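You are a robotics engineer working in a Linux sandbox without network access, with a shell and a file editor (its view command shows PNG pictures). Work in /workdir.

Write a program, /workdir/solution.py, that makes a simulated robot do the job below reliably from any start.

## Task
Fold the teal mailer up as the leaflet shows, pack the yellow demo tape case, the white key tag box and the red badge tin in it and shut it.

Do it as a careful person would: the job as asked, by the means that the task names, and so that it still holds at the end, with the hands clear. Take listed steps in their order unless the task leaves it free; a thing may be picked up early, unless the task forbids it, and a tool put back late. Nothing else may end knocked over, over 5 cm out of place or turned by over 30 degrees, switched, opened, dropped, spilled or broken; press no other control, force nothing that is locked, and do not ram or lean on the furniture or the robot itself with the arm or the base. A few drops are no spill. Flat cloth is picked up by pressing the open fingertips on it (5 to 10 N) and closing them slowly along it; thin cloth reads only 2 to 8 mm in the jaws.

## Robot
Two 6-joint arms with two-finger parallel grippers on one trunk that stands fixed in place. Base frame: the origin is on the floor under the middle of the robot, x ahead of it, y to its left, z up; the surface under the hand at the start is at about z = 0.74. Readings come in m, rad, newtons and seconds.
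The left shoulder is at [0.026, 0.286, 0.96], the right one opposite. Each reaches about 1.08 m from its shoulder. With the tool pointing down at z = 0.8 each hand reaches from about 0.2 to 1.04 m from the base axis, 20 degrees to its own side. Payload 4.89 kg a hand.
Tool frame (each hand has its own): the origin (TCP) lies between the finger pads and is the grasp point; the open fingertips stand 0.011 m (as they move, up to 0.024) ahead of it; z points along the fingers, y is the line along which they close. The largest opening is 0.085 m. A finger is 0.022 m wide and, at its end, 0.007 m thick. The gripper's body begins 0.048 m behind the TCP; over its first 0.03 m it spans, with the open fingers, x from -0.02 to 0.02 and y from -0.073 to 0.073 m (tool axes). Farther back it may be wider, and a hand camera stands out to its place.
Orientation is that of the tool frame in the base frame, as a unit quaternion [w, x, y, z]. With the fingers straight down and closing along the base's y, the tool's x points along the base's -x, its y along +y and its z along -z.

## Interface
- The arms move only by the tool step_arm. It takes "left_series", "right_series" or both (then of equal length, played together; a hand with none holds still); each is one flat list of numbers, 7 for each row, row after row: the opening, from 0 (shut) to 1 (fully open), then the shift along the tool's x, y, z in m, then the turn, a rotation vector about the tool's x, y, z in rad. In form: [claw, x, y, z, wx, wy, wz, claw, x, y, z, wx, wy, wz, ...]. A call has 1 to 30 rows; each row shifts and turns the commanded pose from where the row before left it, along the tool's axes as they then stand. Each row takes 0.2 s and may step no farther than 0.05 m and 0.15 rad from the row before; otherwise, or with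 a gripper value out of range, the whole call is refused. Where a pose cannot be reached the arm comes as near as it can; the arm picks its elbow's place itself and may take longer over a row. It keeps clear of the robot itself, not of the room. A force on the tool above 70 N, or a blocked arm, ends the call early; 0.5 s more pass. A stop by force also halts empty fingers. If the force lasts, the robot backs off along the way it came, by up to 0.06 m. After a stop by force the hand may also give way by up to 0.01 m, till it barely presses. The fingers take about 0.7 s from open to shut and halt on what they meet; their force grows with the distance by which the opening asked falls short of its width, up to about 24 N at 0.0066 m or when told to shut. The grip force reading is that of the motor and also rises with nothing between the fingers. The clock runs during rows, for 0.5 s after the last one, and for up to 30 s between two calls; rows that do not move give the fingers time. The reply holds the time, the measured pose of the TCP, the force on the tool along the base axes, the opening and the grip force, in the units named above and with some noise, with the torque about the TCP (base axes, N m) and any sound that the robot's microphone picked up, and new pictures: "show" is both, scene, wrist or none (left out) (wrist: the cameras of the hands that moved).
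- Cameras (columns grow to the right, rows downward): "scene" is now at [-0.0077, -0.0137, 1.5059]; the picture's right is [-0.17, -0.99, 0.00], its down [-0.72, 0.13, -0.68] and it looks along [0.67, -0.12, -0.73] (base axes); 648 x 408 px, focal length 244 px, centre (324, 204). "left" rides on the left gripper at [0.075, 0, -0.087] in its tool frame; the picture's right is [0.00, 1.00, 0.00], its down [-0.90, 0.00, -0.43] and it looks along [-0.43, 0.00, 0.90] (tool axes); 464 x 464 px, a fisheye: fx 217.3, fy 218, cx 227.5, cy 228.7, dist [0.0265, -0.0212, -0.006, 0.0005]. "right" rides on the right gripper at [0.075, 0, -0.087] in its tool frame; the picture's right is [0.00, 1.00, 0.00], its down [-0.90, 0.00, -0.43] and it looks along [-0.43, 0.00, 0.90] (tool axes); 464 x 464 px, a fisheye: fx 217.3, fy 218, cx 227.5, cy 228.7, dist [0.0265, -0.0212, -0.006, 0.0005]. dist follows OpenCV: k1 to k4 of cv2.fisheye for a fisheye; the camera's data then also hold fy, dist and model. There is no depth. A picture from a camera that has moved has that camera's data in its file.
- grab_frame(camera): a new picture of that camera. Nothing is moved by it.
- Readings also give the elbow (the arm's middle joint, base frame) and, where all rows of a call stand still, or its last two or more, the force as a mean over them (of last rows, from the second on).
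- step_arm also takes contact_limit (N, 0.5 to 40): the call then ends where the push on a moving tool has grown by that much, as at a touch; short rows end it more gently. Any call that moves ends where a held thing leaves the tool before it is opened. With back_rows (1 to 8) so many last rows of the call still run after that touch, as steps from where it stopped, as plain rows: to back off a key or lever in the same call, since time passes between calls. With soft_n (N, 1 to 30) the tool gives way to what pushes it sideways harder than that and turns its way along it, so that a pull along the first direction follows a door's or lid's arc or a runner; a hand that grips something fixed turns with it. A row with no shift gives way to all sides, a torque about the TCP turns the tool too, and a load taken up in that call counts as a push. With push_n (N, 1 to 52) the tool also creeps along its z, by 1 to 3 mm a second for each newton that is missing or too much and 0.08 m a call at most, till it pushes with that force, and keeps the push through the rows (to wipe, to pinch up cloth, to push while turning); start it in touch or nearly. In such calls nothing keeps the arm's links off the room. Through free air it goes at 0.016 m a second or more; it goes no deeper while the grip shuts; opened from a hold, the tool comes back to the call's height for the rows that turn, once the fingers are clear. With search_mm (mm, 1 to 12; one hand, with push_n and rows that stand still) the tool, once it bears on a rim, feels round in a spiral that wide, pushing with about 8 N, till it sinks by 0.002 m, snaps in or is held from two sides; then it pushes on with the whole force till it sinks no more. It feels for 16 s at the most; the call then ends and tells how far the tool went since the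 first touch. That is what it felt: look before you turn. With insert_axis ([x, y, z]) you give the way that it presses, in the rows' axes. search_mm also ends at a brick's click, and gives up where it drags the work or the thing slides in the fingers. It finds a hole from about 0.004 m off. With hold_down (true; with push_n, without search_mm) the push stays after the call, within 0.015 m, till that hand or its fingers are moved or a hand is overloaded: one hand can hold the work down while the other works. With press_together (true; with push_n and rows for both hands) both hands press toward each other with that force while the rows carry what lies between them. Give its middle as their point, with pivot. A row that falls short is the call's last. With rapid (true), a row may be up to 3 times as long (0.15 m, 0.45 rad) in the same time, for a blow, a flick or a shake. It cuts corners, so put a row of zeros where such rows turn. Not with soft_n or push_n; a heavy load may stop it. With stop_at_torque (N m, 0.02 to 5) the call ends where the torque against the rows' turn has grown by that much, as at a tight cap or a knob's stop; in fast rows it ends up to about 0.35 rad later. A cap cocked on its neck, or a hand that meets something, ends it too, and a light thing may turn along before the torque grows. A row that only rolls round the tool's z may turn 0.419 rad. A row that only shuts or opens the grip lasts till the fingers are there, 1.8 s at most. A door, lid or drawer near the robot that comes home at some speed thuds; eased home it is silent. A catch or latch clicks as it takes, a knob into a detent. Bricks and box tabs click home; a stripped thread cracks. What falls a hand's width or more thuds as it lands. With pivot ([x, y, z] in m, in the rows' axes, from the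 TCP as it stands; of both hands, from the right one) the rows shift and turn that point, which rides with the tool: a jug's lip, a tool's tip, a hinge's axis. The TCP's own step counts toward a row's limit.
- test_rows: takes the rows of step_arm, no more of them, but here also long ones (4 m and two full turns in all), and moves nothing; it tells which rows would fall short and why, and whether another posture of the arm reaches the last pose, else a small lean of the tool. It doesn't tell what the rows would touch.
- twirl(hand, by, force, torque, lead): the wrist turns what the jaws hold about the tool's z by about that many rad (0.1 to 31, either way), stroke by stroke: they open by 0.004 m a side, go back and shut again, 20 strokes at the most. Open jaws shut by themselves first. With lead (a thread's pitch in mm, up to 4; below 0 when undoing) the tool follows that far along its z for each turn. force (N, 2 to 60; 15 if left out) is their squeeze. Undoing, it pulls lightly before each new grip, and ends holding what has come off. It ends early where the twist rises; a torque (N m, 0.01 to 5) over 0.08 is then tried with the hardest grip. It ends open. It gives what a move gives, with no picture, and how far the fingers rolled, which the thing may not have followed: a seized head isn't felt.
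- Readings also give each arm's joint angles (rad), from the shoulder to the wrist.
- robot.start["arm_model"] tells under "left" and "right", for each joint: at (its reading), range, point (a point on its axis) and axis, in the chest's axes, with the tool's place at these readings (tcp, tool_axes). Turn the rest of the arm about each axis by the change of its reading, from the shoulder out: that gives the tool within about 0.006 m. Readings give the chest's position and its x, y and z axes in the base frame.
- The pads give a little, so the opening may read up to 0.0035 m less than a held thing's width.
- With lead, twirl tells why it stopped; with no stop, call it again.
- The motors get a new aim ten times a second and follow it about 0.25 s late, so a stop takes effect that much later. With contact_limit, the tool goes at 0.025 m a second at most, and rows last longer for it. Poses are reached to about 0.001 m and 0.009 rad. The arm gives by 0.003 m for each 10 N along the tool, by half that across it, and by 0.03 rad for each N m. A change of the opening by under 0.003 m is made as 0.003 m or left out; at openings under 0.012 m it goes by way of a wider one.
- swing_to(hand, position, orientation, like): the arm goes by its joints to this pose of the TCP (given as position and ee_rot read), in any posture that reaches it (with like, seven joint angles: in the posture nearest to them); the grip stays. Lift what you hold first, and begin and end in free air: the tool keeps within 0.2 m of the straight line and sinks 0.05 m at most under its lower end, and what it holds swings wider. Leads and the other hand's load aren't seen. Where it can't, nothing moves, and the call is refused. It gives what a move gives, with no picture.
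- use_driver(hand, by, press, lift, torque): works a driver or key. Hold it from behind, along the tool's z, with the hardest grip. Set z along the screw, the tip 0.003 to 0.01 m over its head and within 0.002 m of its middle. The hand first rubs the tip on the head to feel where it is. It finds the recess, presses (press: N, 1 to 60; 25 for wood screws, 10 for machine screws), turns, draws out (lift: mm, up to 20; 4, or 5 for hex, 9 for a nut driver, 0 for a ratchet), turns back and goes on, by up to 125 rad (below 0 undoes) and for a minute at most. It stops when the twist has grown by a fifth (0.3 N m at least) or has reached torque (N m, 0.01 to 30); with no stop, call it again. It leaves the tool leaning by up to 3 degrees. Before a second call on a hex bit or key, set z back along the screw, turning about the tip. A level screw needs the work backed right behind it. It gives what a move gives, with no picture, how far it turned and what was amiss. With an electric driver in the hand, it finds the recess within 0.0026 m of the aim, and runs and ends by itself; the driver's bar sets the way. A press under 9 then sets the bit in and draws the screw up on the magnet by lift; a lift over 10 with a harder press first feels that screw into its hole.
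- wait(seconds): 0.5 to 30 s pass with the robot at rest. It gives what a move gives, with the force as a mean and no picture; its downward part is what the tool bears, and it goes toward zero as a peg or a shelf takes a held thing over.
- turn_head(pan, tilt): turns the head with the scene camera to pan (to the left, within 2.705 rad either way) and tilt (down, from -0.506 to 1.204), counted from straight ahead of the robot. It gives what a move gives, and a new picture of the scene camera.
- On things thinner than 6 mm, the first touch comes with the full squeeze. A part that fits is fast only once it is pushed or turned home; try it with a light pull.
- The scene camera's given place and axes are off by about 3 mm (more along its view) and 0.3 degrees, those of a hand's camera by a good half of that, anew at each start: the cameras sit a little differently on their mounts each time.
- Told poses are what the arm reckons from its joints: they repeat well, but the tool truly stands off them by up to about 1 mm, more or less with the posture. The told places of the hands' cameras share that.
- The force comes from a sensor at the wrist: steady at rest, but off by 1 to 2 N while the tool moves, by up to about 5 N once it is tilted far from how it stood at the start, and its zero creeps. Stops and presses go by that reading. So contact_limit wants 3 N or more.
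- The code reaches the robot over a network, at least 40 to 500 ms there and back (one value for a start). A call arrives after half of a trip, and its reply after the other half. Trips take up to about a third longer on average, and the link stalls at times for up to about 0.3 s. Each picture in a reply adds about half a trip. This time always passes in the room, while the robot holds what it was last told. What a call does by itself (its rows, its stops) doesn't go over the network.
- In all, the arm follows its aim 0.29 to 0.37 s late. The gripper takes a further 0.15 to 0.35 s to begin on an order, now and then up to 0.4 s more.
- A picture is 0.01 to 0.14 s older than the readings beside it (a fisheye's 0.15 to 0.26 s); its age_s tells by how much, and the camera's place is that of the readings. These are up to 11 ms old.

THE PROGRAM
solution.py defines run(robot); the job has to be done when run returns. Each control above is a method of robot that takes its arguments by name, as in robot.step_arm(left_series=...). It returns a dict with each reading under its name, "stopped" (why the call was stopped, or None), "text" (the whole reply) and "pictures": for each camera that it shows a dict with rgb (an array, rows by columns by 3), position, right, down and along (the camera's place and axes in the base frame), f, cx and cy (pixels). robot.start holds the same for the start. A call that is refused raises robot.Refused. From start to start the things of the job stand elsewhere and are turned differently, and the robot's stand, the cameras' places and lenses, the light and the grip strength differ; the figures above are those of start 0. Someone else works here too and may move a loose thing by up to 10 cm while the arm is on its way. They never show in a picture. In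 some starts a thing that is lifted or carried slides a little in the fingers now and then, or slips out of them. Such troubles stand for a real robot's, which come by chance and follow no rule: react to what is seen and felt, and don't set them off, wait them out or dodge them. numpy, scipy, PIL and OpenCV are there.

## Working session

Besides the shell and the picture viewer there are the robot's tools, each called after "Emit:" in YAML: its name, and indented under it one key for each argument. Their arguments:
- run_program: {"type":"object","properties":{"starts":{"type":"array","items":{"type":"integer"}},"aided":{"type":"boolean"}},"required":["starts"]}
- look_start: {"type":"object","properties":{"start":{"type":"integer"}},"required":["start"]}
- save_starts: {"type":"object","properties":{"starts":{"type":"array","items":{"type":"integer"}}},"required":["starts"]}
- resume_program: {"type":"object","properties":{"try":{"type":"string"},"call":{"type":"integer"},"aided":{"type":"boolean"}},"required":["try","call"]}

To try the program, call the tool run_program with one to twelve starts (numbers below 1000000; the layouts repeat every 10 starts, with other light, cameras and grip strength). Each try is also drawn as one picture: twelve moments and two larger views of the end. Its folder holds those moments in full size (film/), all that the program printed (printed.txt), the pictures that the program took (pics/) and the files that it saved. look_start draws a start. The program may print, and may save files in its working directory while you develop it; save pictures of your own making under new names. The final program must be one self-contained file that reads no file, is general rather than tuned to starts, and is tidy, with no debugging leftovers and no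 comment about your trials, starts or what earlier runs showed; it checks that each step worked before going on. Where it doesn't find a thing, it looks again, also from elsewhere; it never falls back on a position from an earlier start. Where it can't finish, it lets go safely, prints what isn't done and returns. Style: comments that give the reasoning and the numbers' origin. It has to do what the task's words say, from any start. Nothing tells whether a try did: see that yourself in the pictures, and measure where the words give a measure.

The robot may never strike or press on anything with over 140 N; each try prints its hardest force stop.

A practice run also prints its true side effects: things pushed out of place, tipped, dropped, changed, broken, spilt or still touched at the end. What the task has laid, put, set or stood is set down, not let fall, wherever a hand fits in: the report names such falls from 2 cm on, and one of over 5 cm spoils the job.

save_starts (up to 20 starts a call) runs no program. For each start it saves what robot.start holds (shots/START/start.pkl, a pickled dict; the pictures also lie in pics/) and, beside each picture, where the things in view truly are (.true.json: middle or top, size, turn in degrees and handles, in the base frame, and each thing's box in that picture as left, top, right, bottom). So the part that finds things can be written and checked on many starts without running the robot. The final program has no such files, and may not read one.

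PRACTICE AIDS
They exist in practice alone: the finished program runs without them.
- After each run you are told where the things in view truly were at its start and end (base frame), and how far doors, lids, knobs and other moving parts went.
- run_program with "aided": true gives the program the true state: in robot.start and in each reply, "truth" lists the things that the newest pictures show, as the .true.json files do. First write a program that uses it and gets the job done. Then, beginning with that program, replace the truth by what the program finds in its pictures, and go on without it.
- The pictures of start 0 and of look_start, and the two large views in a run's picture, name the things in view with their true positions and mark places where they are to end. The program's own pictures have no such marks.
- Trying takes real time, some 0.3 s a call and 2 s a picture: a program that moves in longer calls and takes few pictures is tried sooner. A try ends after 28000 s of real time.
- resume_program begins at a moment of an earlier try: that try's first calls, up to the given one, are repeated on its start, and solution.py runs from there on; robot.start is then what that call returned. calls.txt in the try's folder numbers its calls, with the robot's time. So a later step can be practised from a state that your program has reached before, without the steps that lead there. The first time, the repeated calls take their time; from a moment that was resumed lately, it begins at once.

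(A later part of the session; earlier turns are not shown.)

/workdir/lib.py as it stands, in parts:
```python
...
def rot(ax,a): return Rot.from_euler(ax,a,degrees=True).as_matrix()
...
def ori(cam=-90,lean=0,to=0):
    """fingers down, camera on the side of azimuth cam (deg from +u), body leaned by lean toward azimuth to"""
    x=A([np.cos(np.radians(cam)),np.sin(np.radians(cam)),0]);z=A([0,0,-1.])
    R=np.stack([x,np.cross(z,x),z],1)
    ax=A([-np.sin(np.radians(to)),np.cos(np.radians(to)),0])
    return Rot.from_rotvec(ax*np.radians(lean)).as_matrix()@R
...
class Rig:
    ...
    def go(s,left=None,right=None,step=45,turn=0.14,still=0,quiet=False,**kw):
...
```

Emit:
run_program:
  starts: [4]
  aided: true

```text
start 4: the program crashed; ended at 3 s after 1 calls; force stops 0; side effects: none; picture: runs/013_start4/film.png
truly, at the start (base frame, m): teal mailer middle [0.774, -0.175, 0.741], turned -131.0 degrees; yellow demo tape case middle [0.89, 0.125, 0.783], turned -90.0 degrees; teal mailer inside top [0.777, -0.177, 0.743], turned -131.0 degrees; white key tag box middle [0.689, 0.08, 0.757], turned -114.0 degrees; red badge tin middle [0.81, 0.125, 0.758], turned -90.0 degrees; teal mailer right inner wall middle [0.638, -0.329, 0.741], turned to 0.0 degrees (shut 90.0, open 0.0); teal mailer right wall top middle [0.663, -0.301, 0.741], turned to 0.0 degrees (shut 90.0, open 0.0); teal mailer right outer wall middle [0.689, -0.271, 0.741], turned to -0.0 degrees (shut 90.0, open 0.0); teal mailer right back ear middle [0.767, -0.323, 0.741], turned to 0.0 degrees (shut 90.0, open 0.0); teal mailer right front ear middle [0.628, -0.2, 0.741], turned to -0.0 degrees (shut 90.0, open 0.0); teal mailer right lid wing middle [0.843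, -0.38, 0.741], turned to 0.0 degrees (shut 90.0, open 0.0); teal mailer back wall middle [0.846, -0.237, 0.741], turned to -0.0 degrees (shut 90.0, open 0.0); teal mailer front wall middle [0.704, -0.112, 0.741], turned to 0.0 degrees (shut 90.0, open 0.0); teal mailer lid middle [0.915, -0.299, 0.741], turned to -0.0 degrees (shut 90.0, open 0.0); order board middle [0.8, 0.125, 0.744], turned -90.0 degrees; teal mailer left back ear middle [0.921, -0.149, 0.741], turned to 0.0 degrees (shut 90.0, open 0.0)
truly, at the end (base frame, m): teal mailer middle [0.774, -0.175, 0.741], turned -131.0 degrees; yellow demo tape case middle [0.89, 0.125, 0.783], turned -90.0 degrees; teal mailer inside top [0.777, -0.177, 0.743], turned -131.0 degrees; white key tag box middle [0.689, 0.08, 0.757], turned -114.0 degrees; red badge tin middle [0.81, 0.125, 0.758], turned -90.0 degrees; teal mailer left back ear middle [0.921, -0.149, 0.741], turned to 0.0 degrees (shut 90.0, open 0.0); teal mailer left wall top middle [0.885, -0.049, 0.741], turned to 0.0 degrees (shut 90.0, open 0.0); teal mailer left outer wall middle [0.86, -0.078, 0.741], turned to -0.0 degrees (shut 90.0, open 0.0); teal mailer left inner wall middle [0.911, -0.02, 0.741], turned to 0.0 degrees (shut 90.0, open 0.0); teal mailer left lid wing middle [0.987, -0.217, 0.741], turned to 0.0 degrees (shut 90.0, open 0.0); teal mailer back wall middle [0.846, -0.237, 0.741], turned to -0.0 degrees (shut 90.0, open 0.0); teal mailer left front ear middle [0.782, -0.026, 0.741], turned to -0.0 degrees (shut 90.0, open 0.0); teal mailer lid middle [0.915, -0.299, 0.741], turned to -0.0 degrees (shut 90.0, open 0.0); teal mailer front wall middle [0.704, -0.112, 0.741], turned to 0.0 degrees (shut 90.0, open 0.0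); teal mailer tuck flap middle [0.982, -0.358, 0.741], turned to -0.0 degrees (shut 90.0, open 0.0); order board middle [0.8, 0.125, 0.744], turned -90.0 degrees
truly, parts that move: teal mailer right inner wall turns from 90 (shut) to 0 (open) degrees: 0 at the start, 0 to 0 on the way, 0 at the end; teal mailer right wall top turns from 90 (shut) to 0 (open) degrees: 0 at the start, 0 to 0 on the way, 0 at the end; teal mailer right outer wall turns from 90 (shut) to 0 (open) degrees: -0 at the start, -0 to -0 on the way, -0 at the end; teal mailer right back ear turns from 90 (shut) to 0 (open) degrees: 0 at the start, 0 to 0 on the way, 0 at the end; teal mailer right front ear turns from 90 (shut) to 0 (open) degrees: -0 at the start, -0 to -0 on the way, -0 at the end; teal mailer right lid wing turns from 90 (shut) to 0 (open) degrees: 0 at the start, 0 to 0 on the way, 0 at the end; teal mailer back wall turns from 90 (shut) to 0 (open) degrees: -0 at the start, -0 to -0 on the way, -0 at the end; teal mailer front wall turns from 90 (shut) to 0 (open) degrees: 0 at the start, 0 to 0 on the way, 0 at the end
Traceback (most recent call last):
  File "solution.py", line 5, in run
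    drag(g); back_wall(g); front_wall(g)
    ~~~~^^^
  File "/workdir/steps.py", line 23, in drag
    g.go(right=[((-162,79,110),R,0)])
    ~~~~^^^^^^^^^^^^^^^^^^^^^^^^^^^^^
  File "/workdir/lib.py", line 99, in go
    if short: raise RuntimeError(s.extra())
              ^^^^^^^^^^^^^^^^^^^^^^^^^^^^^
RuntimeError: right hand out of reach, approached as far as the arm can: row 9 (row 9: joint 3 at its end (1 is at the shoulder); short by 0.009 m and 0.017 rad)
```

```bash
cd /workdir; cat $(ls -d runs/* | tail -1)/log.txt
```

```text
#1 r [-153.4   76.8  112.1] F [-0.2 -0.4 -0.2] right hand out of reach, approached as far as the arm can: row 9 (row 9: joint 3 at its end (1 is at the shoulder); short by 0.009 m and 0.017 rad)
```

```bash
cd /workdir && ls && cat lib.py
```

```text
__pycache__
dry.py
geo.py
kin.py
lib.py
pics
runs
shots
solution.py
start0
steps.py
t1.py
tools
import numpy as np, pickle, os, re
from scipy.spatial.transform import Rotation as Rot
np.set_printoptions(precision=1,suppress=True,linewidth=200)
A=np.array
import builtins
def print(*a):
    with open('log.txt','a') as f: builtins.print(*a,file=f)
def cs(a): return np.cos(np.radians(a))
def sn(a): return np.sin(np.radians(a))
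def R_of(q): return Rot.from_quat([q[1],q[2],q[3],q[0]]).as_matrix()
def q_of(R):
    q=Rot.from_matrix(R).as_quat(); return [float(q[3]),float(q[0]),float(q[1]),float(q[2])]
def rot(ax,a): return Rot.from_euler(ax,a,degrees=True).as_matrix()
def unit(v): v=A(v,float); return v/np.linalg.norm(v)
def tipz(g):
    """fingertip ahead of TCP (mm) at opening g (0..1)"""
    y=-5.7+42.7*g
    return 11+np.sqrt(57.5**2-y*y)-44
def ori(cam=-90,lean=0,to=0):
    """fingers down, camera on the side of azimuth cam (deg from +u), body leaned by lean toward azimuth to"""
    x=A([np.cos(np.radians(cam)),np.sin(np.radians(cam)),0]);z=A([0,0,-1.])
    R=np.stack([x,np.cross(z,x),z],1)
    ax=A([-np.sin(np.radians(to)),np.cos(np.radians(to)),0])
    return Rot.from_rotvec(ax*np.radians(lean)).as_matrix()@R
SHORT={'teal mailer ':'','right ':'R','left ':'L','front ':'F','back ':'B','outer wall':'out','inner wall':'in','wall top':'top','lid wing':'wing','tuck flap':'flap'}
class Rig:
    def __init__(s,robot):
        s.r=robot; s.last=robot.start; s.cmd={}; s.g={}; s.T={}; s.n=0; s.carry=False
        for h in ('left','right'):
            s.sync(h); s.g[h]=min(1,max(0,s.last[h+'_finger_gap']/0.085))
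            if s.g[h]<0.02: s.g[h]=0
        s.fake='Fake' in str(robot); s.O=np.zeros(3); s.B=np.eye(3)
        s.take(robot.start)
    def ang(s,n): return s.T.get('teal mailer '+n,{}).get('now',90) if not s.fake else 90
    def take(s,r):
        for t in r.get('truth',[]) or []: s.T[t['name']]=t
    def sync(s,h):
        s.cmd[h]=(A(s.last[h+'_position']),R_of(s.last[h+'_ee_rot']))
    def frame(s,c,yaw):
        s.O=A([c[0],c[1],0.74]); s.B=rot('z',yaw)
    def frame_truth(s):
        t=s.T['teal mailer']; 
        ax=s.T.get('teal mailer front wall')
        s.frame(t['centre'],t['yaw'])
    def W(s,p,R,g):
        """tip (mm, box frame) -> TCP pose in base"""
        Rw=s.B@R
        return s.O+s.B@A(p,float)/1000-Rw[:,2]*tipz(g)/1000,Rw
    def tip(s,h,cmd=False):
        p,R=s.cmd[h] if cmd else (A(s.last[h+'_position']),R_of(s.last[h+'_ee_rot']))
        return s.B.T@((p-s.O)*1000+R[:,2]*tipz(s.g[h]))
    def Rb(s,h): return s.B.T@s.cmd[h][1]
    def F(s,h): return s.B.T@A(s.last[h+'_contact_force'])
    def rows(s,h,wps,step,turn):
        p0,R0=s.cmd[h]; g0=s.g[h]; out=[]
        for wp in wps:
            p,R=wp[0],wp[1]; g=wp[2] if len(wp)>2 else g0
            p,R=s.W(p,R,g)
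            rv=Rot.from_matrix(R0.T@R).as_rotvec()
            n=int(max(1,np.ceil(np.linalg.norm(p-p0)/(step/1000)-1e-6),np.ceil(np.linalg.norm(rv)/turn)))
            for i in range(1,n+1):
                out.append((p0+(p-p0)*i/n,R0@Rot.from_rotvec(rv*i/n).as_matrix(),g))
            p0,R0,g0=p,R,g
        return out
    def lead(s,h,wp):
        p0,R0=s.cmd[h]; p,R,g=wp; rv=Rot.from_matrix(R0.T@R).as_rotvec()
        n=int(max(1,np.ceil(np.linalg.norm(p-p0)/0.04),np.ceil(np.linalg.norm(rv)/0.14)))
        return [(p0+(p-p0)*i/n,R0@Rot.from_rotvec(rv*i/n).as_matrix(),g) for i in range(1,n+1)]
    def series(s,h,poses):
        p0,R0=s.cmd[h]; out=[]
        for p,R,g in poses:
            out+=[g,*(R0.T@(p-p0)),*Rot.from_matrix(R0.T@R).as_rotvec()]
            p0,R0=p,R
        return [float(x) for x in out]
    def go(s,left=None,right=None,step=45,turn=0.14,still=0,quiet=False,**kw):
        P={h:s.rows(h,w,step,turn) for h,w in (('left',left),('right',right)) if w}
        n=max(len(v) for v in P.values())+still
        for h in P: P[h]+=[P[h][-1]]*(n-len(P[h]))
        i=-30
        while i+30<n:
            i+=30
            a={h+'_series':s.series(h,P[h][i:i+30]) for h in P}
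            s.last=s.r.step_arm(**a,**kw); s.take(s.last); s.n+=1
            if s.last['stopped'] and 'left the tool' in s.last['text'] and not s.carry:
                k=int(re.search(r'in row (\d+)',s.last['text']).group(1))
                for h in P: s.sync(h)
                near=min(range(i,min(n,i+k)),key=lambda j:sum(np.linalg.norm(P[h][j][0]-s.cmd[h][0]) for h in P))
                lead={h:s.lead(h,P[h][near]) for h in P}; m=max(len(v) for v in lead.values())
                for h in P: P[h]=lead[h]+[lead[h][-1]]*(m-len(lead[h]))+P[h][near+1:]
                n=len(P[h]); i=-30; continue
            for h in P:
                p,R,g=P[h][i:i+30][-1]; s.cmd[h]=(p,R); s.g[h]=g
            short='short' in s.last['text'] or 'reach' in s.last['text']
            if s.last['stopped'] or short or 'push_n' in kw:
                for h in P: s.sync(h)
            if s.last['stopped'] or short: break
        if not quiet:
            print('#%d'%s.n,' | '.join('%s %s F %s'%(h[0],s.tip(h),s.F(h))+(' gap %.1f'%(s.last[h+'_finger_gap']*1000) if s.last[h+'_finger_gap']>0.0005 else '') for h in P),s.extra())
        if short: raise RuntimeError(s.extra())
        return s.last
    def extra(s):
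        return ' ; '.join(l for l in s.last['text'].split('\n') if not l.startswith(('left_','right_','clock','chest','head pan','left joints allow','right joints allow')))[:150]
    def look(s,cams=('scene',),tag='',only=None):
        seen={}
        for c in cams:
            r=s.r.grab_frame(camera=c); s.take(r); s.n+=1
            for t in r.get('truth',[]) or []: seen[t['name']]=t
        o=[]
        for n,t in sorted(seen.items()):
            if 'now' in t:
                for k,v in SHORT.items(): n=n.replace(k,v)
                if (only is None and abs(t['now'])>0.5) or (only and n in only): o.append('%s %.0f'%(n,t['now']))
        m=seen.get('teal mailer')
        if m: o.append('box %s yaw %s tilt %s'%(s.B.T@(A(m['centre'])-s.O)*1000,m['yaw'],m['tilt']))
        print('   #%d'%s.n,tag,', '.join(o))
        return r
    def hold(s,h,n=10):
        s.last=s.r.step_arm(**{h+'_series':[s.g[h],0,0,0,0,0,0]*6},push_n=n,hold_down=True,insert_axis=[float(x) for x in s.cmd[h][1].T@A([0,0,-1.])]); s.n+=1; s.sync(h)
        print('#%d hold'%s.n,h,s.tip(h),s.F(h),s.extra())
    def push(s,h,d,n,limit=12,k=3.0):
        """move along d until the push reaches n newtons"""
        d=unit(d); went=0
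        for _ in range(12):
            f=-s.F(h)@d
            if f>n-1 or went>=limit or s.fake: break
            x=min(3.5,max(1.0,(n-f)/k)); went+=x
            s.go(**{h:[(s.tip(h,1)+d*x,s.Rb(h))]},still=2,quiet=True)
        print('#%d push'%s.n,h,'went %.1f'%went,s.tip(h),s.F(h))
    def press(s,h,p,R,g=0,n=18,above=16):
        s.go(**{h:[((p[0],p[1],above),R,g)]},quiet=True)
        s.go(**{h:[((p[0],p[1],0),R,g)]},step=2,contact_limit=4,quiet=True)
        s.hold(h,n)
def aim(body,cam):
    """tool with its body along `body` from the tip, camera as near as can be to side `cam`"""
    z=-unit(body); x=A(cam,float); x=unit(x-z*(x@z))
    return np.stack([x,np.cross(z,x),z],1)
def slerp(R0,R1,t): return R0@Rot.from_rotvec(Rot.from_matrix(R0.T@R1).as_rotvec()*np.clip(t,0,1)).as_matrix()
def against(P,n,R,g=0):
    """tip position at which the fingertips' end touches, at P, a face with outward normal n"""
    n=unit(n); hy=42.6*g+7.5
    c=R[:,0]*11*np.clip(4*(R[:,0]@n),-1,1)+R[:,1]*hy*np.clip(4*(R[:,1]@n),-1,1)
    p=A(P,float)+c
    return p+n*(11*abs(R[:,0]@n)+hy*abs(R[:,1]@n)-c@n)
```

```bash
cd /workdir && cat steps.py solution.py dry.py kin.py geo.py
```

```text
from lib import *
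IN=30
def target(g):
    b=g.T.get('order board') or {'centre':A(g.T['red badge tin']['centre'])-[0.01,0,0]}
    ex=round((b['centre'][0]-0.2)/0.05)*0.05
    return (ex+IN/1000,b['centre'][1]-0.07-0.244-0.03)
AX={'left':A([0.06,0.42]),'right':A([0.06,-0.42])}
def settruth(g,c=None,yaw=None):
    if g.fake and c is not None: g.T['teal mailer']=dict(g.T['teal mailer'],centre=list(c),yaw=yaw)
    t=g.T['teal mailer']; g.frame(t['centre'],t['yaw'])
def touch(g,h,p,R,op=0,above=12,low=-4):
    g.go(**{h:[((p[0],p[1],above),R,op)]},quiet=True)
    g.go(**{h:[((p[0],p[1],low),R,op)]},step=2,contact_limit=3.5,quiet=True)
    return g.tip(h)[2] if not g.fake else 0
def drag(g):
    settruth(g); c1=A(target(g))
    def world(c,yaw,p): return A(c[:2])+rot('z',yaw)[:2,:2]@A(p)/1000
    for k in range(3):
        t=g.T['teal mailer']; c0=A(t['centre'][:2]); y0=t['yaw']
        L=world(c0,y0,(-162,79)); far=np.linalg.norm(L-AX['left'])-0.935
        if far<0: break
        R=ori(-90,6,-90)
        g.go(right=[((-162,79,110),R,0)])
        z=touch(g,'right',(-162,79),R)-0.5
        Lt=world(c1,-90,(-155,72)); d=unit(Lt-L)*min(far*1.3+0.02,np.linalg.norm(Lt-L)-0.03)
        db=g.B[:2,:2].T@d*1000
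        r=A([146,-15.]); turn=-np.degrees((r[0]*db[1]-r[1]*db[0])/(140**2+r@r))
        g.go(right=[((-155,72,z),R),((-155+db[0],72+db[1],z),rot('z',turn)@R)],step=10)
        g.go(right=[((-159+db[0],76+db[1],z+3),rot('z',turn)@R),((-159+db[0],76+db[1],110),rot('z',turn)@R),((0,100,130),ori(-90))])
        g.look(['right'],only=['x'],tag='turn %.0f'%turn)
        settruth(g,world(L+d,y0+turn,(162,-79)),y0+turn)
    Rl=ori(-90,6,-90); Rr=ori(-90)
    g.go(left=[((-162,79,110),Rl,0)],right=[((162,79,110),Rr,0)])
    zl=touch(g,'left',(-162,79),Rl)-0.5; zr=touch(g,'right',(162,79),Rr)-0.5
    print('table',zl,zr)
    Ls=[];Rs=[]
    for t in np.linspace(0,1,9):
        a=y0+(-90-y0)*min(1,t*1.3); c=c0+(c1-c0)*t
        M=rot('z',a-y0); o=g.B.T@A([*(c-c0),0])*1000
        Ls.append((o+M@[-154.5,72,zl],M@Rl)); Rs.append((o+M@[154.5,71.5,zr],M@Rr))
    n=max(np.linalg.norm(Ls[2][0]-Ls[1][0]),np.linalg.norm(Rs[2][0]-Rs[1][0])); m=int(np.ceil(n/8))
    def dense(W): return [W[0]]*3+[(a[0]+(b[0]-a[0])*i/m,slerp(a[1],b[1],i/m)) for a,b in zip(W,W[1:]) for i in range(1,m+1)]
    g.go(left=dense(Ls),right=dense(Rs),still=2)
    g.frame(c1,-90)
    g.go(left=[((-159,77,zl+2),Rl),((-159,77,110),Rl)],right=[((159,77,zr+2),Rr),((159,77,110),Rr)])
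    g.look(['right'],only=['x'])
    t=g.T['teal mailer']
    if not g.fake:
        assert np.linalg.norm(A(t['centre'][:2])-c1)<0.006 and abs(t['yaw']+90)<2
        g.frame_truth()
def bw(a,r,u,R,off=0):
    n=A([0,sn(a),-cs(a)]); P=A([u,59+r*cs(a),1.4+r*sn(a)])+n*(1.4+off)
    return against(P,n,R)
def fw(a,r,u,R,off=0):
    n=A([0,-sn(a),-cs(a)]); P=A([u,-59-r*cs(a),1.4+r*sn(a)])+n*(1.4+off)
    return against(P,n,R)
def back_wall(g,top=155):
    R0=aim((1,0.1,0.85),(-1,0,1)); R1=aim((0.4,0.75,1),(-1,0.2,0)); R2=aim((0.4,0.1,1),(-1,0.0,0))
    Rl=ori(-90,15,225)
    g.go(left=[((-35,-110,110),Rl,0),((-35,-110,14),Rl,0)],right=[((125,270,120),R0,0),((125,270,16),R0,0)])
    g.go(left=[((-35,-110,-17),Rl,0)],step=4,still=2)
    g.look(only=['Bwall','Fwall','lid'])
    g.go(right=[((68,270,14),R0,0)],step=10)
    g.go(left=[((-35,-110,10),Rl,0)],step=5)
    g.go(left=[((-35,-110,40),Rl,0),((-10,25,40),Rl,0)])
    g.press('left',(-10,25),Rl,0,25)
    def lift(a):
        R=slerp(R0,R1,(a-15)/60); s=-R[:,2]@A([0,sn(a),-cs(a)])
        return (bw(a,208,62,R,max(0,-s)/R[0,2]*-15),R)
    g.go(right=[lift(15),lift(30)],step=12); g.look(only=['Bwall','flap','lid'])
    g.go(right=[lift(45),lift(60),lift(75)],step=15); g.look(only=['Bwall','flap','lid'])
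    g.go(right=[lift(60),lift(45)],step=15)
    Rh=ori(180,8,180)
    g.go(left=[((-10,25,40),Rl,0),((-205,20,40),Rh,0)])
    g.look(only=['Bwall','Fwall','lid'])
    g.press('left',(-205,20),Rh,0,30)
    def over(a,r,u):
        R=slerp(R1,R2,(a-90)/50); return (bw(a,r,u,R),R)
    g.go(right=[lift(60),lift(75),over(90,185,45),over(105,165,30),over(120,150,10),over(135,130,0),over(140,100,0),over(140,62,0)],step=15,still=2); g.look()
    for a in range(145,top+1,5):
        g.go(right=[over(a,62,0)],step=6,still=2); g.look()
    g.go(right=[over(a,62,0) for a in range(150,79,-10)]+[((30,110,60),R1)],step=10); g.look()
def front_wall(g,top=155):
    F0=aim((-0.3,-0.65,1),(0,-1,0)); F1=aim((-0.2,-0.45,1),(0,-1,0)); F2=aim((-0.35,-0.3,1),(0,-1,0))
    Rh=aim((0.6,-0.22,1),(0,-1,0))
    g.go(left=[((-205,15,100),ori(180,8,180),0)],right=[((200,130,100),aim((0.7,0.3,1),(0,-1,0)))])
    g.go(left=[((-180,-150,100),F0),((-35,-160,30),F0)],right=[((220,10,100),Rh,0),((110,25,50),Rh,0)])
    g.press('right',(70,33),Rh,0,30,above=20)
    g.go(left=[((-35,-150,-22),F0),((-35,-126,-24),F0)],step=15)
    W=[]
    for a in range(0,91,10):
        R=slerp(F0,F1,(a-40)/50); W.append((fw(a,58,-25,R,max(0,55-a)/3.5),R))
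    g.go(left=W,step=8); g.look()
    def over(a):
        R=slerp(F1,F2,(a-90)/50); return (fw(a,58,-25,R),R)
    g.go(left=[over(a) for a in range(90,141,10)],step=6,still=2); g.look()
    for a in range(145,top+1,5):
        g.go(left=[over(a)],step=6,still=2); g.look()
    g.r.wait(seconds=5)
    g.go(left=[over(a) for a in range(150,79,-10)]+[((-35,-110,60),F1)],step=10); g.look(['scene','right','left'])
import sys; sys.path.insert(0,'/workdir')
from steps import *
def run(robot):
    g=Rig(robot)
    drag(g); back_wall(g); front_wall(g)
import sys,os; sys.path.insert(0,'/workdir')
import kin, solution
os.makedirs('/tmp/dry',exist_ok=True); os.chdir('/tmp/dry')
for s in sys.argv[1:]:
    if os.path.exists('log.txt'): os.remove('log.txt')
    print('dry',s); solution.run(kin.Fake(int(s)))
import numpy as np, pickle
from scipy.spatial.transform import Rotation as Rot
A=np.array
def rod(a,t):
    K=A([[0,-a[2],a[1]],[a[2],0,-a[0]],[-a[1],a[0],0]])
    return np.eye(3)+np.sin(t)*K+(1-np.cos(t))*K@K
class Arm:
    def __init__(s,m):
        k=[0,1,3,4,5,6]
        s.at=A(m['at'])[k]; s.rg=A(m['range'])[k]; s.pt=A(m['point'])[k]+[0,0,0.96]; s.ax=A(m['axis'])[k]
        s.ax/=np.linalg.norm(s.ax,axis=1)[:,None]
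        s.tcp=A(m['tcp'])+[0,0,0.96]; s.R=A(m['tool_axes']).T
    def fk(s,q):
        R=np.eye(3);t=np.zeros(3);P=[];X=[]
        for i in range(6):
            P.append(R@s.pt[i]+t);X.append(R@s.ax[i])
            Ri=rod(s.ax[i],q[i]-s.at[i])
            t=t+R@(s.pt[i]-Ri@s.pt[i]);R=R@Ri
        return R@s.tcp+t,R@s.R,A(P),A(X)
    def ik(s,p,R,q):
        q=A(q,float)
        for _ in range(40):
            p0,R0,P,X=s.fk(q)
            e=np.r_[p-p0,0.2*Rot.from_matrix(R@R0.T).as_rotvec()]
            if np.linalg.norm(e)<1e-4: return q,True
            J=np.vstack([np.cross(X,p0-P).T,0.2*X.T])
            dq=J.T@np.linalg.solve(J@J.T+1e-5*np.eye(6),e)
            q=np.clip(q+dq*min(1,0.3/np.abs(dq).max()),s.rg[:,0],s.rg[:,1])
        return q,False
class Fake:
    """dry run: follows the rows kinematically and reports what is out of reach"""
    def __init__(s,start,truth=None):
        import json
        s.start=pickle.load(open(f'/workdir/shots/{start}/start.pkl','rb'))
        T={}
        for c in ('scene','left','right'):
            for t in json.load(open(f'/workdir/shots/{start}/pics/000_{c}.true.json'))['things']: T[t['name']]=t
        s.start['truth']=list(T.values())
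        s.arm={h:Arm(s.start['arm_model'][h]) for h in ('left','right')}
        s.q={h:s.arm[h].at.copy() for h in s.arm}
        s.pose={h:s.arm[h].fk(s.q[h])[:2] for h in s.arm}
        s.g={h:1. for h in s.arm}; s.n=0; s.hist=[]
    def reply(s):
        r=dict(s.start); r['stopped']=None; r['text']=''
        for h in s.arm:
            p,R=s.pose[h]; q=Rot.from_matrix(R).as_quat()
            r[h+'_position']=list(p); r[h+'_ee_rot']=[q[3],*q[:3]]; r[h+'_finger_gap']=s.g[h]*0.085
            r[h+'_joint angles']=list(np.insert(s.q[h],2,0))
        return r
    def step_arm(s,left_series=None,right_series=None,**kw):
        s.n+=1
        S={h:A(v).reshape(-1,7) for h,v in (('left',left_series),('right',right_series)) if v}
        bad={}
        for i in range(len(next(iter(S.values())))):
            for h,v in S.items():
                row=v[i]; p,R=s.pose[h]
                assert np.linalg.norm(row[1:4])<=0.05 and np.linalg.norm(row[4:])<=0.15,(s.n,row)
                s.pose[h]=(p+R@row[1:4],R@Rot.from_rotvec(row[4:]).as_matrix()); s.g[h]=row[0]
                s.q[h],ok=s.arm[h].ik(*s.pose[h],s.q[h])
                if not ok or s.q[h][2]<0.2 or abs(np.sin(s.q[h][4]))<0.2: bad.setdefault(h,(i,ok,np.round(s.q[h],2).tolist()))
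            s.hist.append((s.n,i,{h:(s.q[h].copy(),*s.pose[h],s.g[h]) for h in s.arm}))
        if bad: print('call',s.n,'REACH',bad)
        return s.reply()
    def grab_frame(s,camera): s.n+=1; return s.reply()
    def wait(s,seconds): s.n+=1; return s.reply()
import numpy as np
from kin import rod
A=np.array
TH=2.8
def mir(P,su=1,sv=1): return [(su*u,sv*v) for u,v in P]
EAR=[(90.5,62.5),(142,62.5),(146,66),(146,111.5),(121,126),(90.5,127)]
WING=[(82,134),(92,135),(105,141),(120,152),(133,166),(144,182),(144,215),(82,238)]
PAN={'base':(None,None,None,[(-93.3,-59),(93.3,-59),(93.3,59),(-93.3,59)]),
 'Fwall':('base',(0,-59),(0,-1),[(-90.5,-59),(90.5,-59),(90.5,-130),(-90.5,-130)]),
 'Bwall':('base',(0,59),(0,1),[(-90.5,59),(90.5,59),(90.5,130.3),(-90.5,130.3)]),
 'lid':('Bwall',(0,130.3),(0,1),[(-82,130.3),(82,130.3),(82,245),(-82,245)]),
 'flap':('lid',(0,245),(0,1),[(-77.5,245),(77.5,245),(77.5,293),(72.5,305),(60.5,310),(-60.5,310),(-72.5,305),(-77.5,293)])}
for S,s in (('R',1),('L',-1)):
    PAN[S+'Fear']=('Fwall',(s*90.5,0),(s,0),mir(EAR,s,-1))
    PAN[S+'Bear']=('Bwall',(s*90.5,0),(s,0),mir(EAR,s,1))
    PAN[S+'wing']=('lid',(s*82,0),(s,0),mir(WING,s))
    PAN[S+'out']=('base',(s*93.3,0),(s,0),mir([(93.3,-60.5),(164.3,-60.5),(164.3,60.5),(93.3,60.5)],s))
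    PAN[S+'top']=(S+'out',(s*164.3,0),(s,0),mir([(164.3,-55.5),(171.3,-55.5),(171.3,55.5),(164.3,55.5)],s))
    PAN[S+'in']=(S+'top',(s*171.3,0),(s,0),mir([(171.3,-55.5),(242,-53.3),(242,53.3),(171.3,55.5)],s))
def frames(ang):
    F={}
    for n,(par,p,d,P) in PAN.items():
        if par is None: F[n]=(np.eye(3),A([0,0,TH/2])); continue
        R=rod(A([d[1],-d[0],0.]),np.radians(ang.get(n,0))); p=A([*p,0.])
        Rp,tp=F[par]; F[n]=(Rp@R,tp+Rp@(p-R@p))
    return F
def sd(P,poly):
    poly=A(poly,float); a=poly; b=np.roll(poly,-1,0); e=b-a
    w=P[:,None,:2]-a; t=np.clip((w*e).sum(-1)/(e*e).sum(-1),0,1)
    d=np.linalg.norm(w-t[...,None]*e,axis=-1).min(1)
    cr=e[:,0]*w[...,1]-e[:,1]*w[...,0]; ins=(cr>=0).all(1)|(cr<=0).all(1)
    d=np.where(ins,-d,d); h=np.abs(P[:,2])-TH/2
    return np.where((d>0)&(h>0),np.hypot(d,h),np.maximum(d,h))
def tipz(g):
    y=-5.7+42.7*g
    return 11+np.sqrt(57.5**2-y*y)-44
def prism(poly,hx,st=3.):
    poly=A(poly,float); pts=[]
    for a,b in zip(poly,np.roll(poly,-1,0)):
        n=int(np.linalg.norm(b-a)/st)+1
        pts+=[a+(b-a)*i/n for i in range(n)]
    pts=A(pts); xs=np.linspace(-hx,hx,int(2*hx/st)+2)
    return A([(x,*p) for x in xs for p in pts])
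def link(a,b,r,hx):
    a=A(a);b=A(b);d=(b-a)/np.linalg.norm(b-a);n=A([-d[1],d[0]])
    return prism([a+r*n,b+r*n,b+r*d,b-r*n,a-r*n,a-r*d],hx)
def cyl(r,z0,z1,st=5):
    return A([(r*np.cos(t),r*np.sin(t),z) for t in np.arange(0,6.28,st/r) for z in np.arange(z0,z1+.1,st)])
_c={}
def grip(g):
    """surface points, relative to the middle of the fingertips, tool axes"""
    g=round(g,2)
    if g in _c: return _c[g]
    y=42.6*g; T=tipz(g); th=0.8*(1-g)
    de=(30.6+31.5*np.cos(th)+4.1*np.sin(th),54.9+31.5*np.sin(th)-4.1*np.cos(th)-138.4-T)
    half={'pad':prism([(y,0),(y+7.5,0),(y+7.5,-37.5),(y,-37.5)],11,2),
      'foll':prism([(y+7.5,-12),(y+13,-18),(y+15,-40),(y+30,-47),(y+30,-56),(y+2,-50),(y+2,-38)],12),
      'spring':link((13.2,-77.5-T),(y+7.7,-44.5),6,19.5),
      'coup':np.vstack([link((y+25.7,-51),de,6,13),link((30.6,-83.5-T),de,7,13)])}
    o={k:np.vstack([v,v*[1,-1,1]]) for k,v in half.items()}
    o['body']=np.vstack([prism([(-38,-63-T),(38,-63-T),(42,-95-T),(-42,-95-T)],30,4),cyl(39,-142-T,-88-T)])
    o['cam']=prism([(-22,-75-T),(22,-75-T),(22,-120-T),(-22,-120-T)],28,5)+[67,0,0]
    o['wrist']=cyl(42,-300-T,-142-T,8)
    _c[g]=o; return o
def clear(p,R,g,ang,edge=-30,lim=6,other=None):
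    F=frames(ang); out=[]
    for k,pts in grip(g).items():
        W=pts@R.T+A(p,float)
        for n,(Rp,tp) in F.items():
            L=(W-tp)@Rp; d=sd(L,PAN[n][3])
            if d.min()<lim: out.append('%s/%s %.0f'%(k,n,d.min()))
        d=np.maximum(W[:,2],edge-W[:,1]).min()
        if d<lim: out.append('%s/table %.0f'%(k,d))
    if other is not None:
        from scipy.spatial import cKDTree
        O=np.vstack(list(grip(other[2]).values()))@other[1].T+A(other[0],float)
        W=np.vstack(list(grip(g).values()))@R.T+A(p,float)
        d=cKDTree(O).query(W[::3])[0].min()
        if d<40: out.append('HANDS %.0f'%d)
    return out
```

View /workdir/start0/pics/000_scene.png

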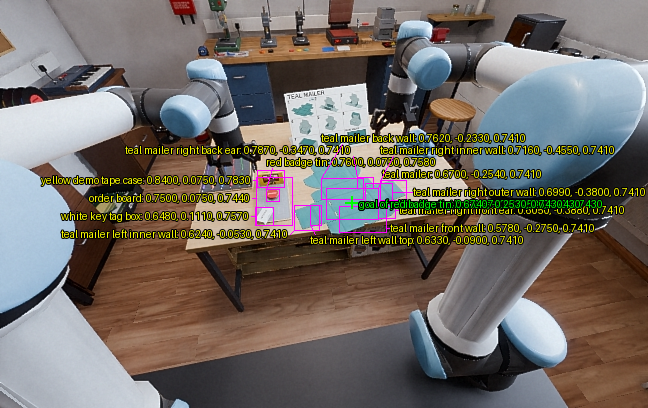

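```bash
cd /workdir && ls pics | head -50 && sed -i 's/        R=ori(-90,6,-90)\n        g.go(right/XX/' steps.py && python - <<'E'
import re
s=open('/workdir/steps.py').read()
s=s.replace("        R=ori(-90,6,-90)\n        g.go(right=[((-162,79,110),R,0)])","        R=ori(-90,12,-80)\n        g.go(right=[((-162,79,90),R,0)])")
s=s.replace("((-159+db[0],76+db[1],110),rot('z',turn)@R)","((-159+db[0],76+db[1],90),rot('z',turn)@R)")
open('/workdir/steps.py','w').write(s)
E
python dry.py 0 1 2 3 4 5 6 7 8 9; cat tools/sheet.py; cat tools/vw.py
```

```text
all_scene.png
leaf.png
o1.png
o2.png
s.png
tables.png
dry 0
dry 1
dry 2
dry 3
dry 4
dry 5
dry 6
dry 7
dry 8
dry 9
import sys,glob; sys.path.insert(0,'/workdir/tools')
from vw import *
# sheet.py run pattern... : contact sheet; scene pictures are cropped round the mailer
run=sorted(glob.glob('/workdir/runs/'+sys.argv[1]+'*'))[-1]
fs=sorted(glob.glob(run+'/pics/*.png')); sel=sys.argv[2:]
if not sel: print([f.split('/')[-1][:-4] for f in fs]); sys.exit()
out=[]
for k in sel:
    if k.startswith('@'):
        i=[int(x) if x else None for x in k[1:].split(':')]
        out+=fs[slice(*i)] if len(i)>1 else [fs[i[0]]]
    else: out+=[f for f in fs if f.split('/')[-1].startswith(k)]
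T=[]; S=464 if len(out)>2 else 640
for f in out:
    c=load(f); im=c['rgb']
    if 'scene' in f:
        st=int(run.split('start')[1].split('_')[0])%10
        P=np.array([[.58,.63,.48,.48,.63,.63,.48,.63,.53,.63][st]+0.05,[-.27,-.27,-.22,-.22,-.22,-.22,-.12,-.17,-.07,-.22][st],0.8])
        im=pin(c,40,S,P-c['position'])
    else: im=cv2.resize(im,(S,S),interpolation=cv2.INTER_CUBIC)
    im=np.ascontiguousarray(im); cv2.putText(im,f.split('/')[-1][:-4],(5,20),0,0.6,(255,255,0),2); T.append(im)
n=min(3,len(T))
while len(T)%n: T.append(T[0]*0)
save('/workdir/pics/s.png',np.vstack([np.hstack(T[i:i+n]) for i in range(0,len(T),n)]))
import numpy as np, cv2, json, sys
def load(path):
    c=json.load(open(path.replace('.png','.json')))
    c={k:(np.array(v) if isinstance(v,list) else v) for k,v in c.items()}
    c['rgb']=cv2.imread(path)[:,:,::-1].copy()
    return c
def project(c,P):
    d=P-c['position']
    x,y,z=d@c['right'],d@c['down'],d@c['along']
    if c.get('model')=='fisheye':
        r=np.hypot(x,y); th=np.arctan2(r,z); k=c['dist']
        td=th*(1+k[0]*th**2+k[1]*th**4+k[2]*th**6+k[3]*th**8)
        s=td/np.maximum(r,1e-9)
        return np.stack([c['cx']+c['f']*s*x,c['cy']+c['fy']*s*y],-1)
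    return np.stack([c['cx']+c['f']*x/z,c['cy']+c['f']*y/z],-1)
def plane(c,O,U,V,ur,vr,res):
    u=np.arange(ur[0],ur[1],res);v=np.arange(vr[1],vr[0],-res)
    P=O+u[None,:,None]*U+v[:,None,None]*V
    px=project(c,P).astype(np.float32)
    return cv2.remap(c['rgb'],px[...,0],px[...,1],cv2.INTER_CUBIC)
def pin(c,fov=90,n=900,d=None):
    a=c['along'] if d is None else d/np.linalg.norm(d)
    r=c['right']-a*(a@c['right']); r/=np.linalg.norm(r); dn=np.cross(a,r)
    t=np.tan(np.radians(fov/2))
    return plane(c,c['position']+a,r,-dn,(-t,t),(-t,t),2*t/n)
def save(p,im): cv2.imwrite(p,np.ascontiguousarray(im[:,:,::-1]))
```

Emit:
run_program:
  starts: [4]
  aided: true

```text
start 4: the program ran to its end; ended at 139 s after 65 calls; force stops 0; side effects: tape mailer is still touched; picture: runs/014_start4/film.png
truly, at the start (base frame, m): teal mailer middle [0.774, -0.175, 0.741], turned -131.0 degrees; yellow demo tape case middle [0.89, 0.125, 0.783], turned -90.0 degrees; teal mailer inside top [0.777, -0.177, 0.743], turned -131.0 degrees; white key tag box middle [0.689, 0.08, 0.757], turned -114.0 degrees; red badge tin middle [0.81, 0.125, 0.758], turned -90.0 degrees; teal mailer right inner wall middle [0.638, -0.329, 0.741], turned to 0.0 degrees (shut 90.0, open 0.0); teal mailer right wall top middle [0.663, -0.301, 0.741], turned to 0.0 degrees (shut 90.0, open 0.0); teal mailer right outer wall middle [0.689, -0.271, 0.741], turned to -0.0 degrees (shut 90.0, open 0.0); teal mailer right back ear middle [0.767, -0.323, 0.741], turned to 0.0 degrees (shut 90.0, open 0.0); teal mailer right front ear middle [0.628, -0.2, 0.741], turned to -0.0 degrees (shut 90.0, open 0.0); teal mailer right lid wing middle [0.843, -0.38, 0.741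], turned to 0.0 degrees (shut 90.0, open 0.0); teal mailer back wall middle [0.846, -0.237, 0.741], turned to -0.0 degrees (shut 90.0, open 0.0); teal mailer front wall middle [0.704, -0.112, 0.741], turned to 0.0 degrees (shut 90.0, open 0.0); teal mailer lid middle [0.915, -0.299, 0.741], turned to -0.0 degrees (shut 90.0, open 0.0); order board middle [0.8, 0.125, 0.744], turned -90.0 degrees; teal mailer left back ear middle [0.921, -0.149, 0.741], turned to 0.0 degrees (shut 90.0, open 0.0)
truly, at the end (base frame, m): teal mailer middle [0.648, -0.217, 0.741], turned -87.0 degrees; yellow demo tape case middle [0.89, 0.125, 0.783], turned -90.0 degrees; teal mailer inside top [0.652, -0.217, 0.743], turned -87.0 degrees; white key tag box middle [0.689, 0.08, 0.757], turned -114.0 degrees; red badge tin middle [0.81, 0.125, 0.758], turned -90.0 degrees; teal mailer right outer wall middle [0.655, -0.346, 0.742], turned to 0.1 degrees (shut 90.0, open 0.0); teal mailer right wall top middle [0.657, -0.385, 0.742], turned to -0.0 degrees (shut 90.0, open 0.0); teal mailer right front ear middle [0.584, -0.337, 0.774], turned to -11.3 degrees (shut 90.0, open 0.0); teal mailer right back ear middle [0.744, -0.329, 0.755], turned to 0.0 degrees (shut 90.0, open 0.0); teal mailer front wall middle [0.583, -0.221, 0.776], turned to 79.6 degrees (shut 90.0, open 0.0); teal mailer left front ear middle [0.577, -0.105, 0.775], turned to -0.6 degrees (shut 90.0, open 0.0); teal mailer right inner wall middle [0.659, -0.423, 0.742], turned to -0.0 degrees (shut 90.0, open 0.0); teal mailer back wall middle [0.74, -0.213, 0.756], turned to 23.5 degrees (shut 90.0, open 0.0); teal mailer right lid wing middle [0.831, -0.317, 0.792], turned to 0.0 degrees (shut 90.0, open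 0.0); teal mailer left outer wall middle [0.642, -0.089, 0.742], turned to 0.1 degrees (shut 90.0, open 0.0); teal mailer lid middle [0.825, -0.208, 0.792], turned to -0.8 degrees (shut 90.0, open 0.0)
truly, parts that move: teal mailer right inner wall turns from 90 (shut) to 0 (open) degrees: 0 at the start, 0 to 0 on the way, -0 at the end; teal mailer right wall top turns from 90 (shut) to 0 (open) degrees: 0 at the start, 0 to 0 on the way, -0 at the end; teal mailer right outer wall turns from 90 (shut) to 0 (open) degrees: -0 at the start, -0 to 0.5 on the way, 0.1 at the end; teal mailer right back ear turns from 90 (shut) to 0 (open) degrees: 0 at the start, 0 to 0 on the way, 0 at the end; teal mailer right front ear turns from 90 (shut) to 0 (open) degrees: -0 at the start, -27.2 to 0.2 on the way, -11.3 at the end; teal mailer right lid wing turns from 90 (shut) to 0 (open) degrees: 0 at the start, 0 to 0 on the way, 0 at the end; teal mailer back wall turns from 90 (shut) to 0 (open) degrees: -0 at the start, -0.9 to 71.8 on the way, 23.5 at the end; teal mailer front wall turns from 90 (shut) to 0 (open) degrees: 0 at the start, -1.6 to 134.5 on the way, 79.6 at the end
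```

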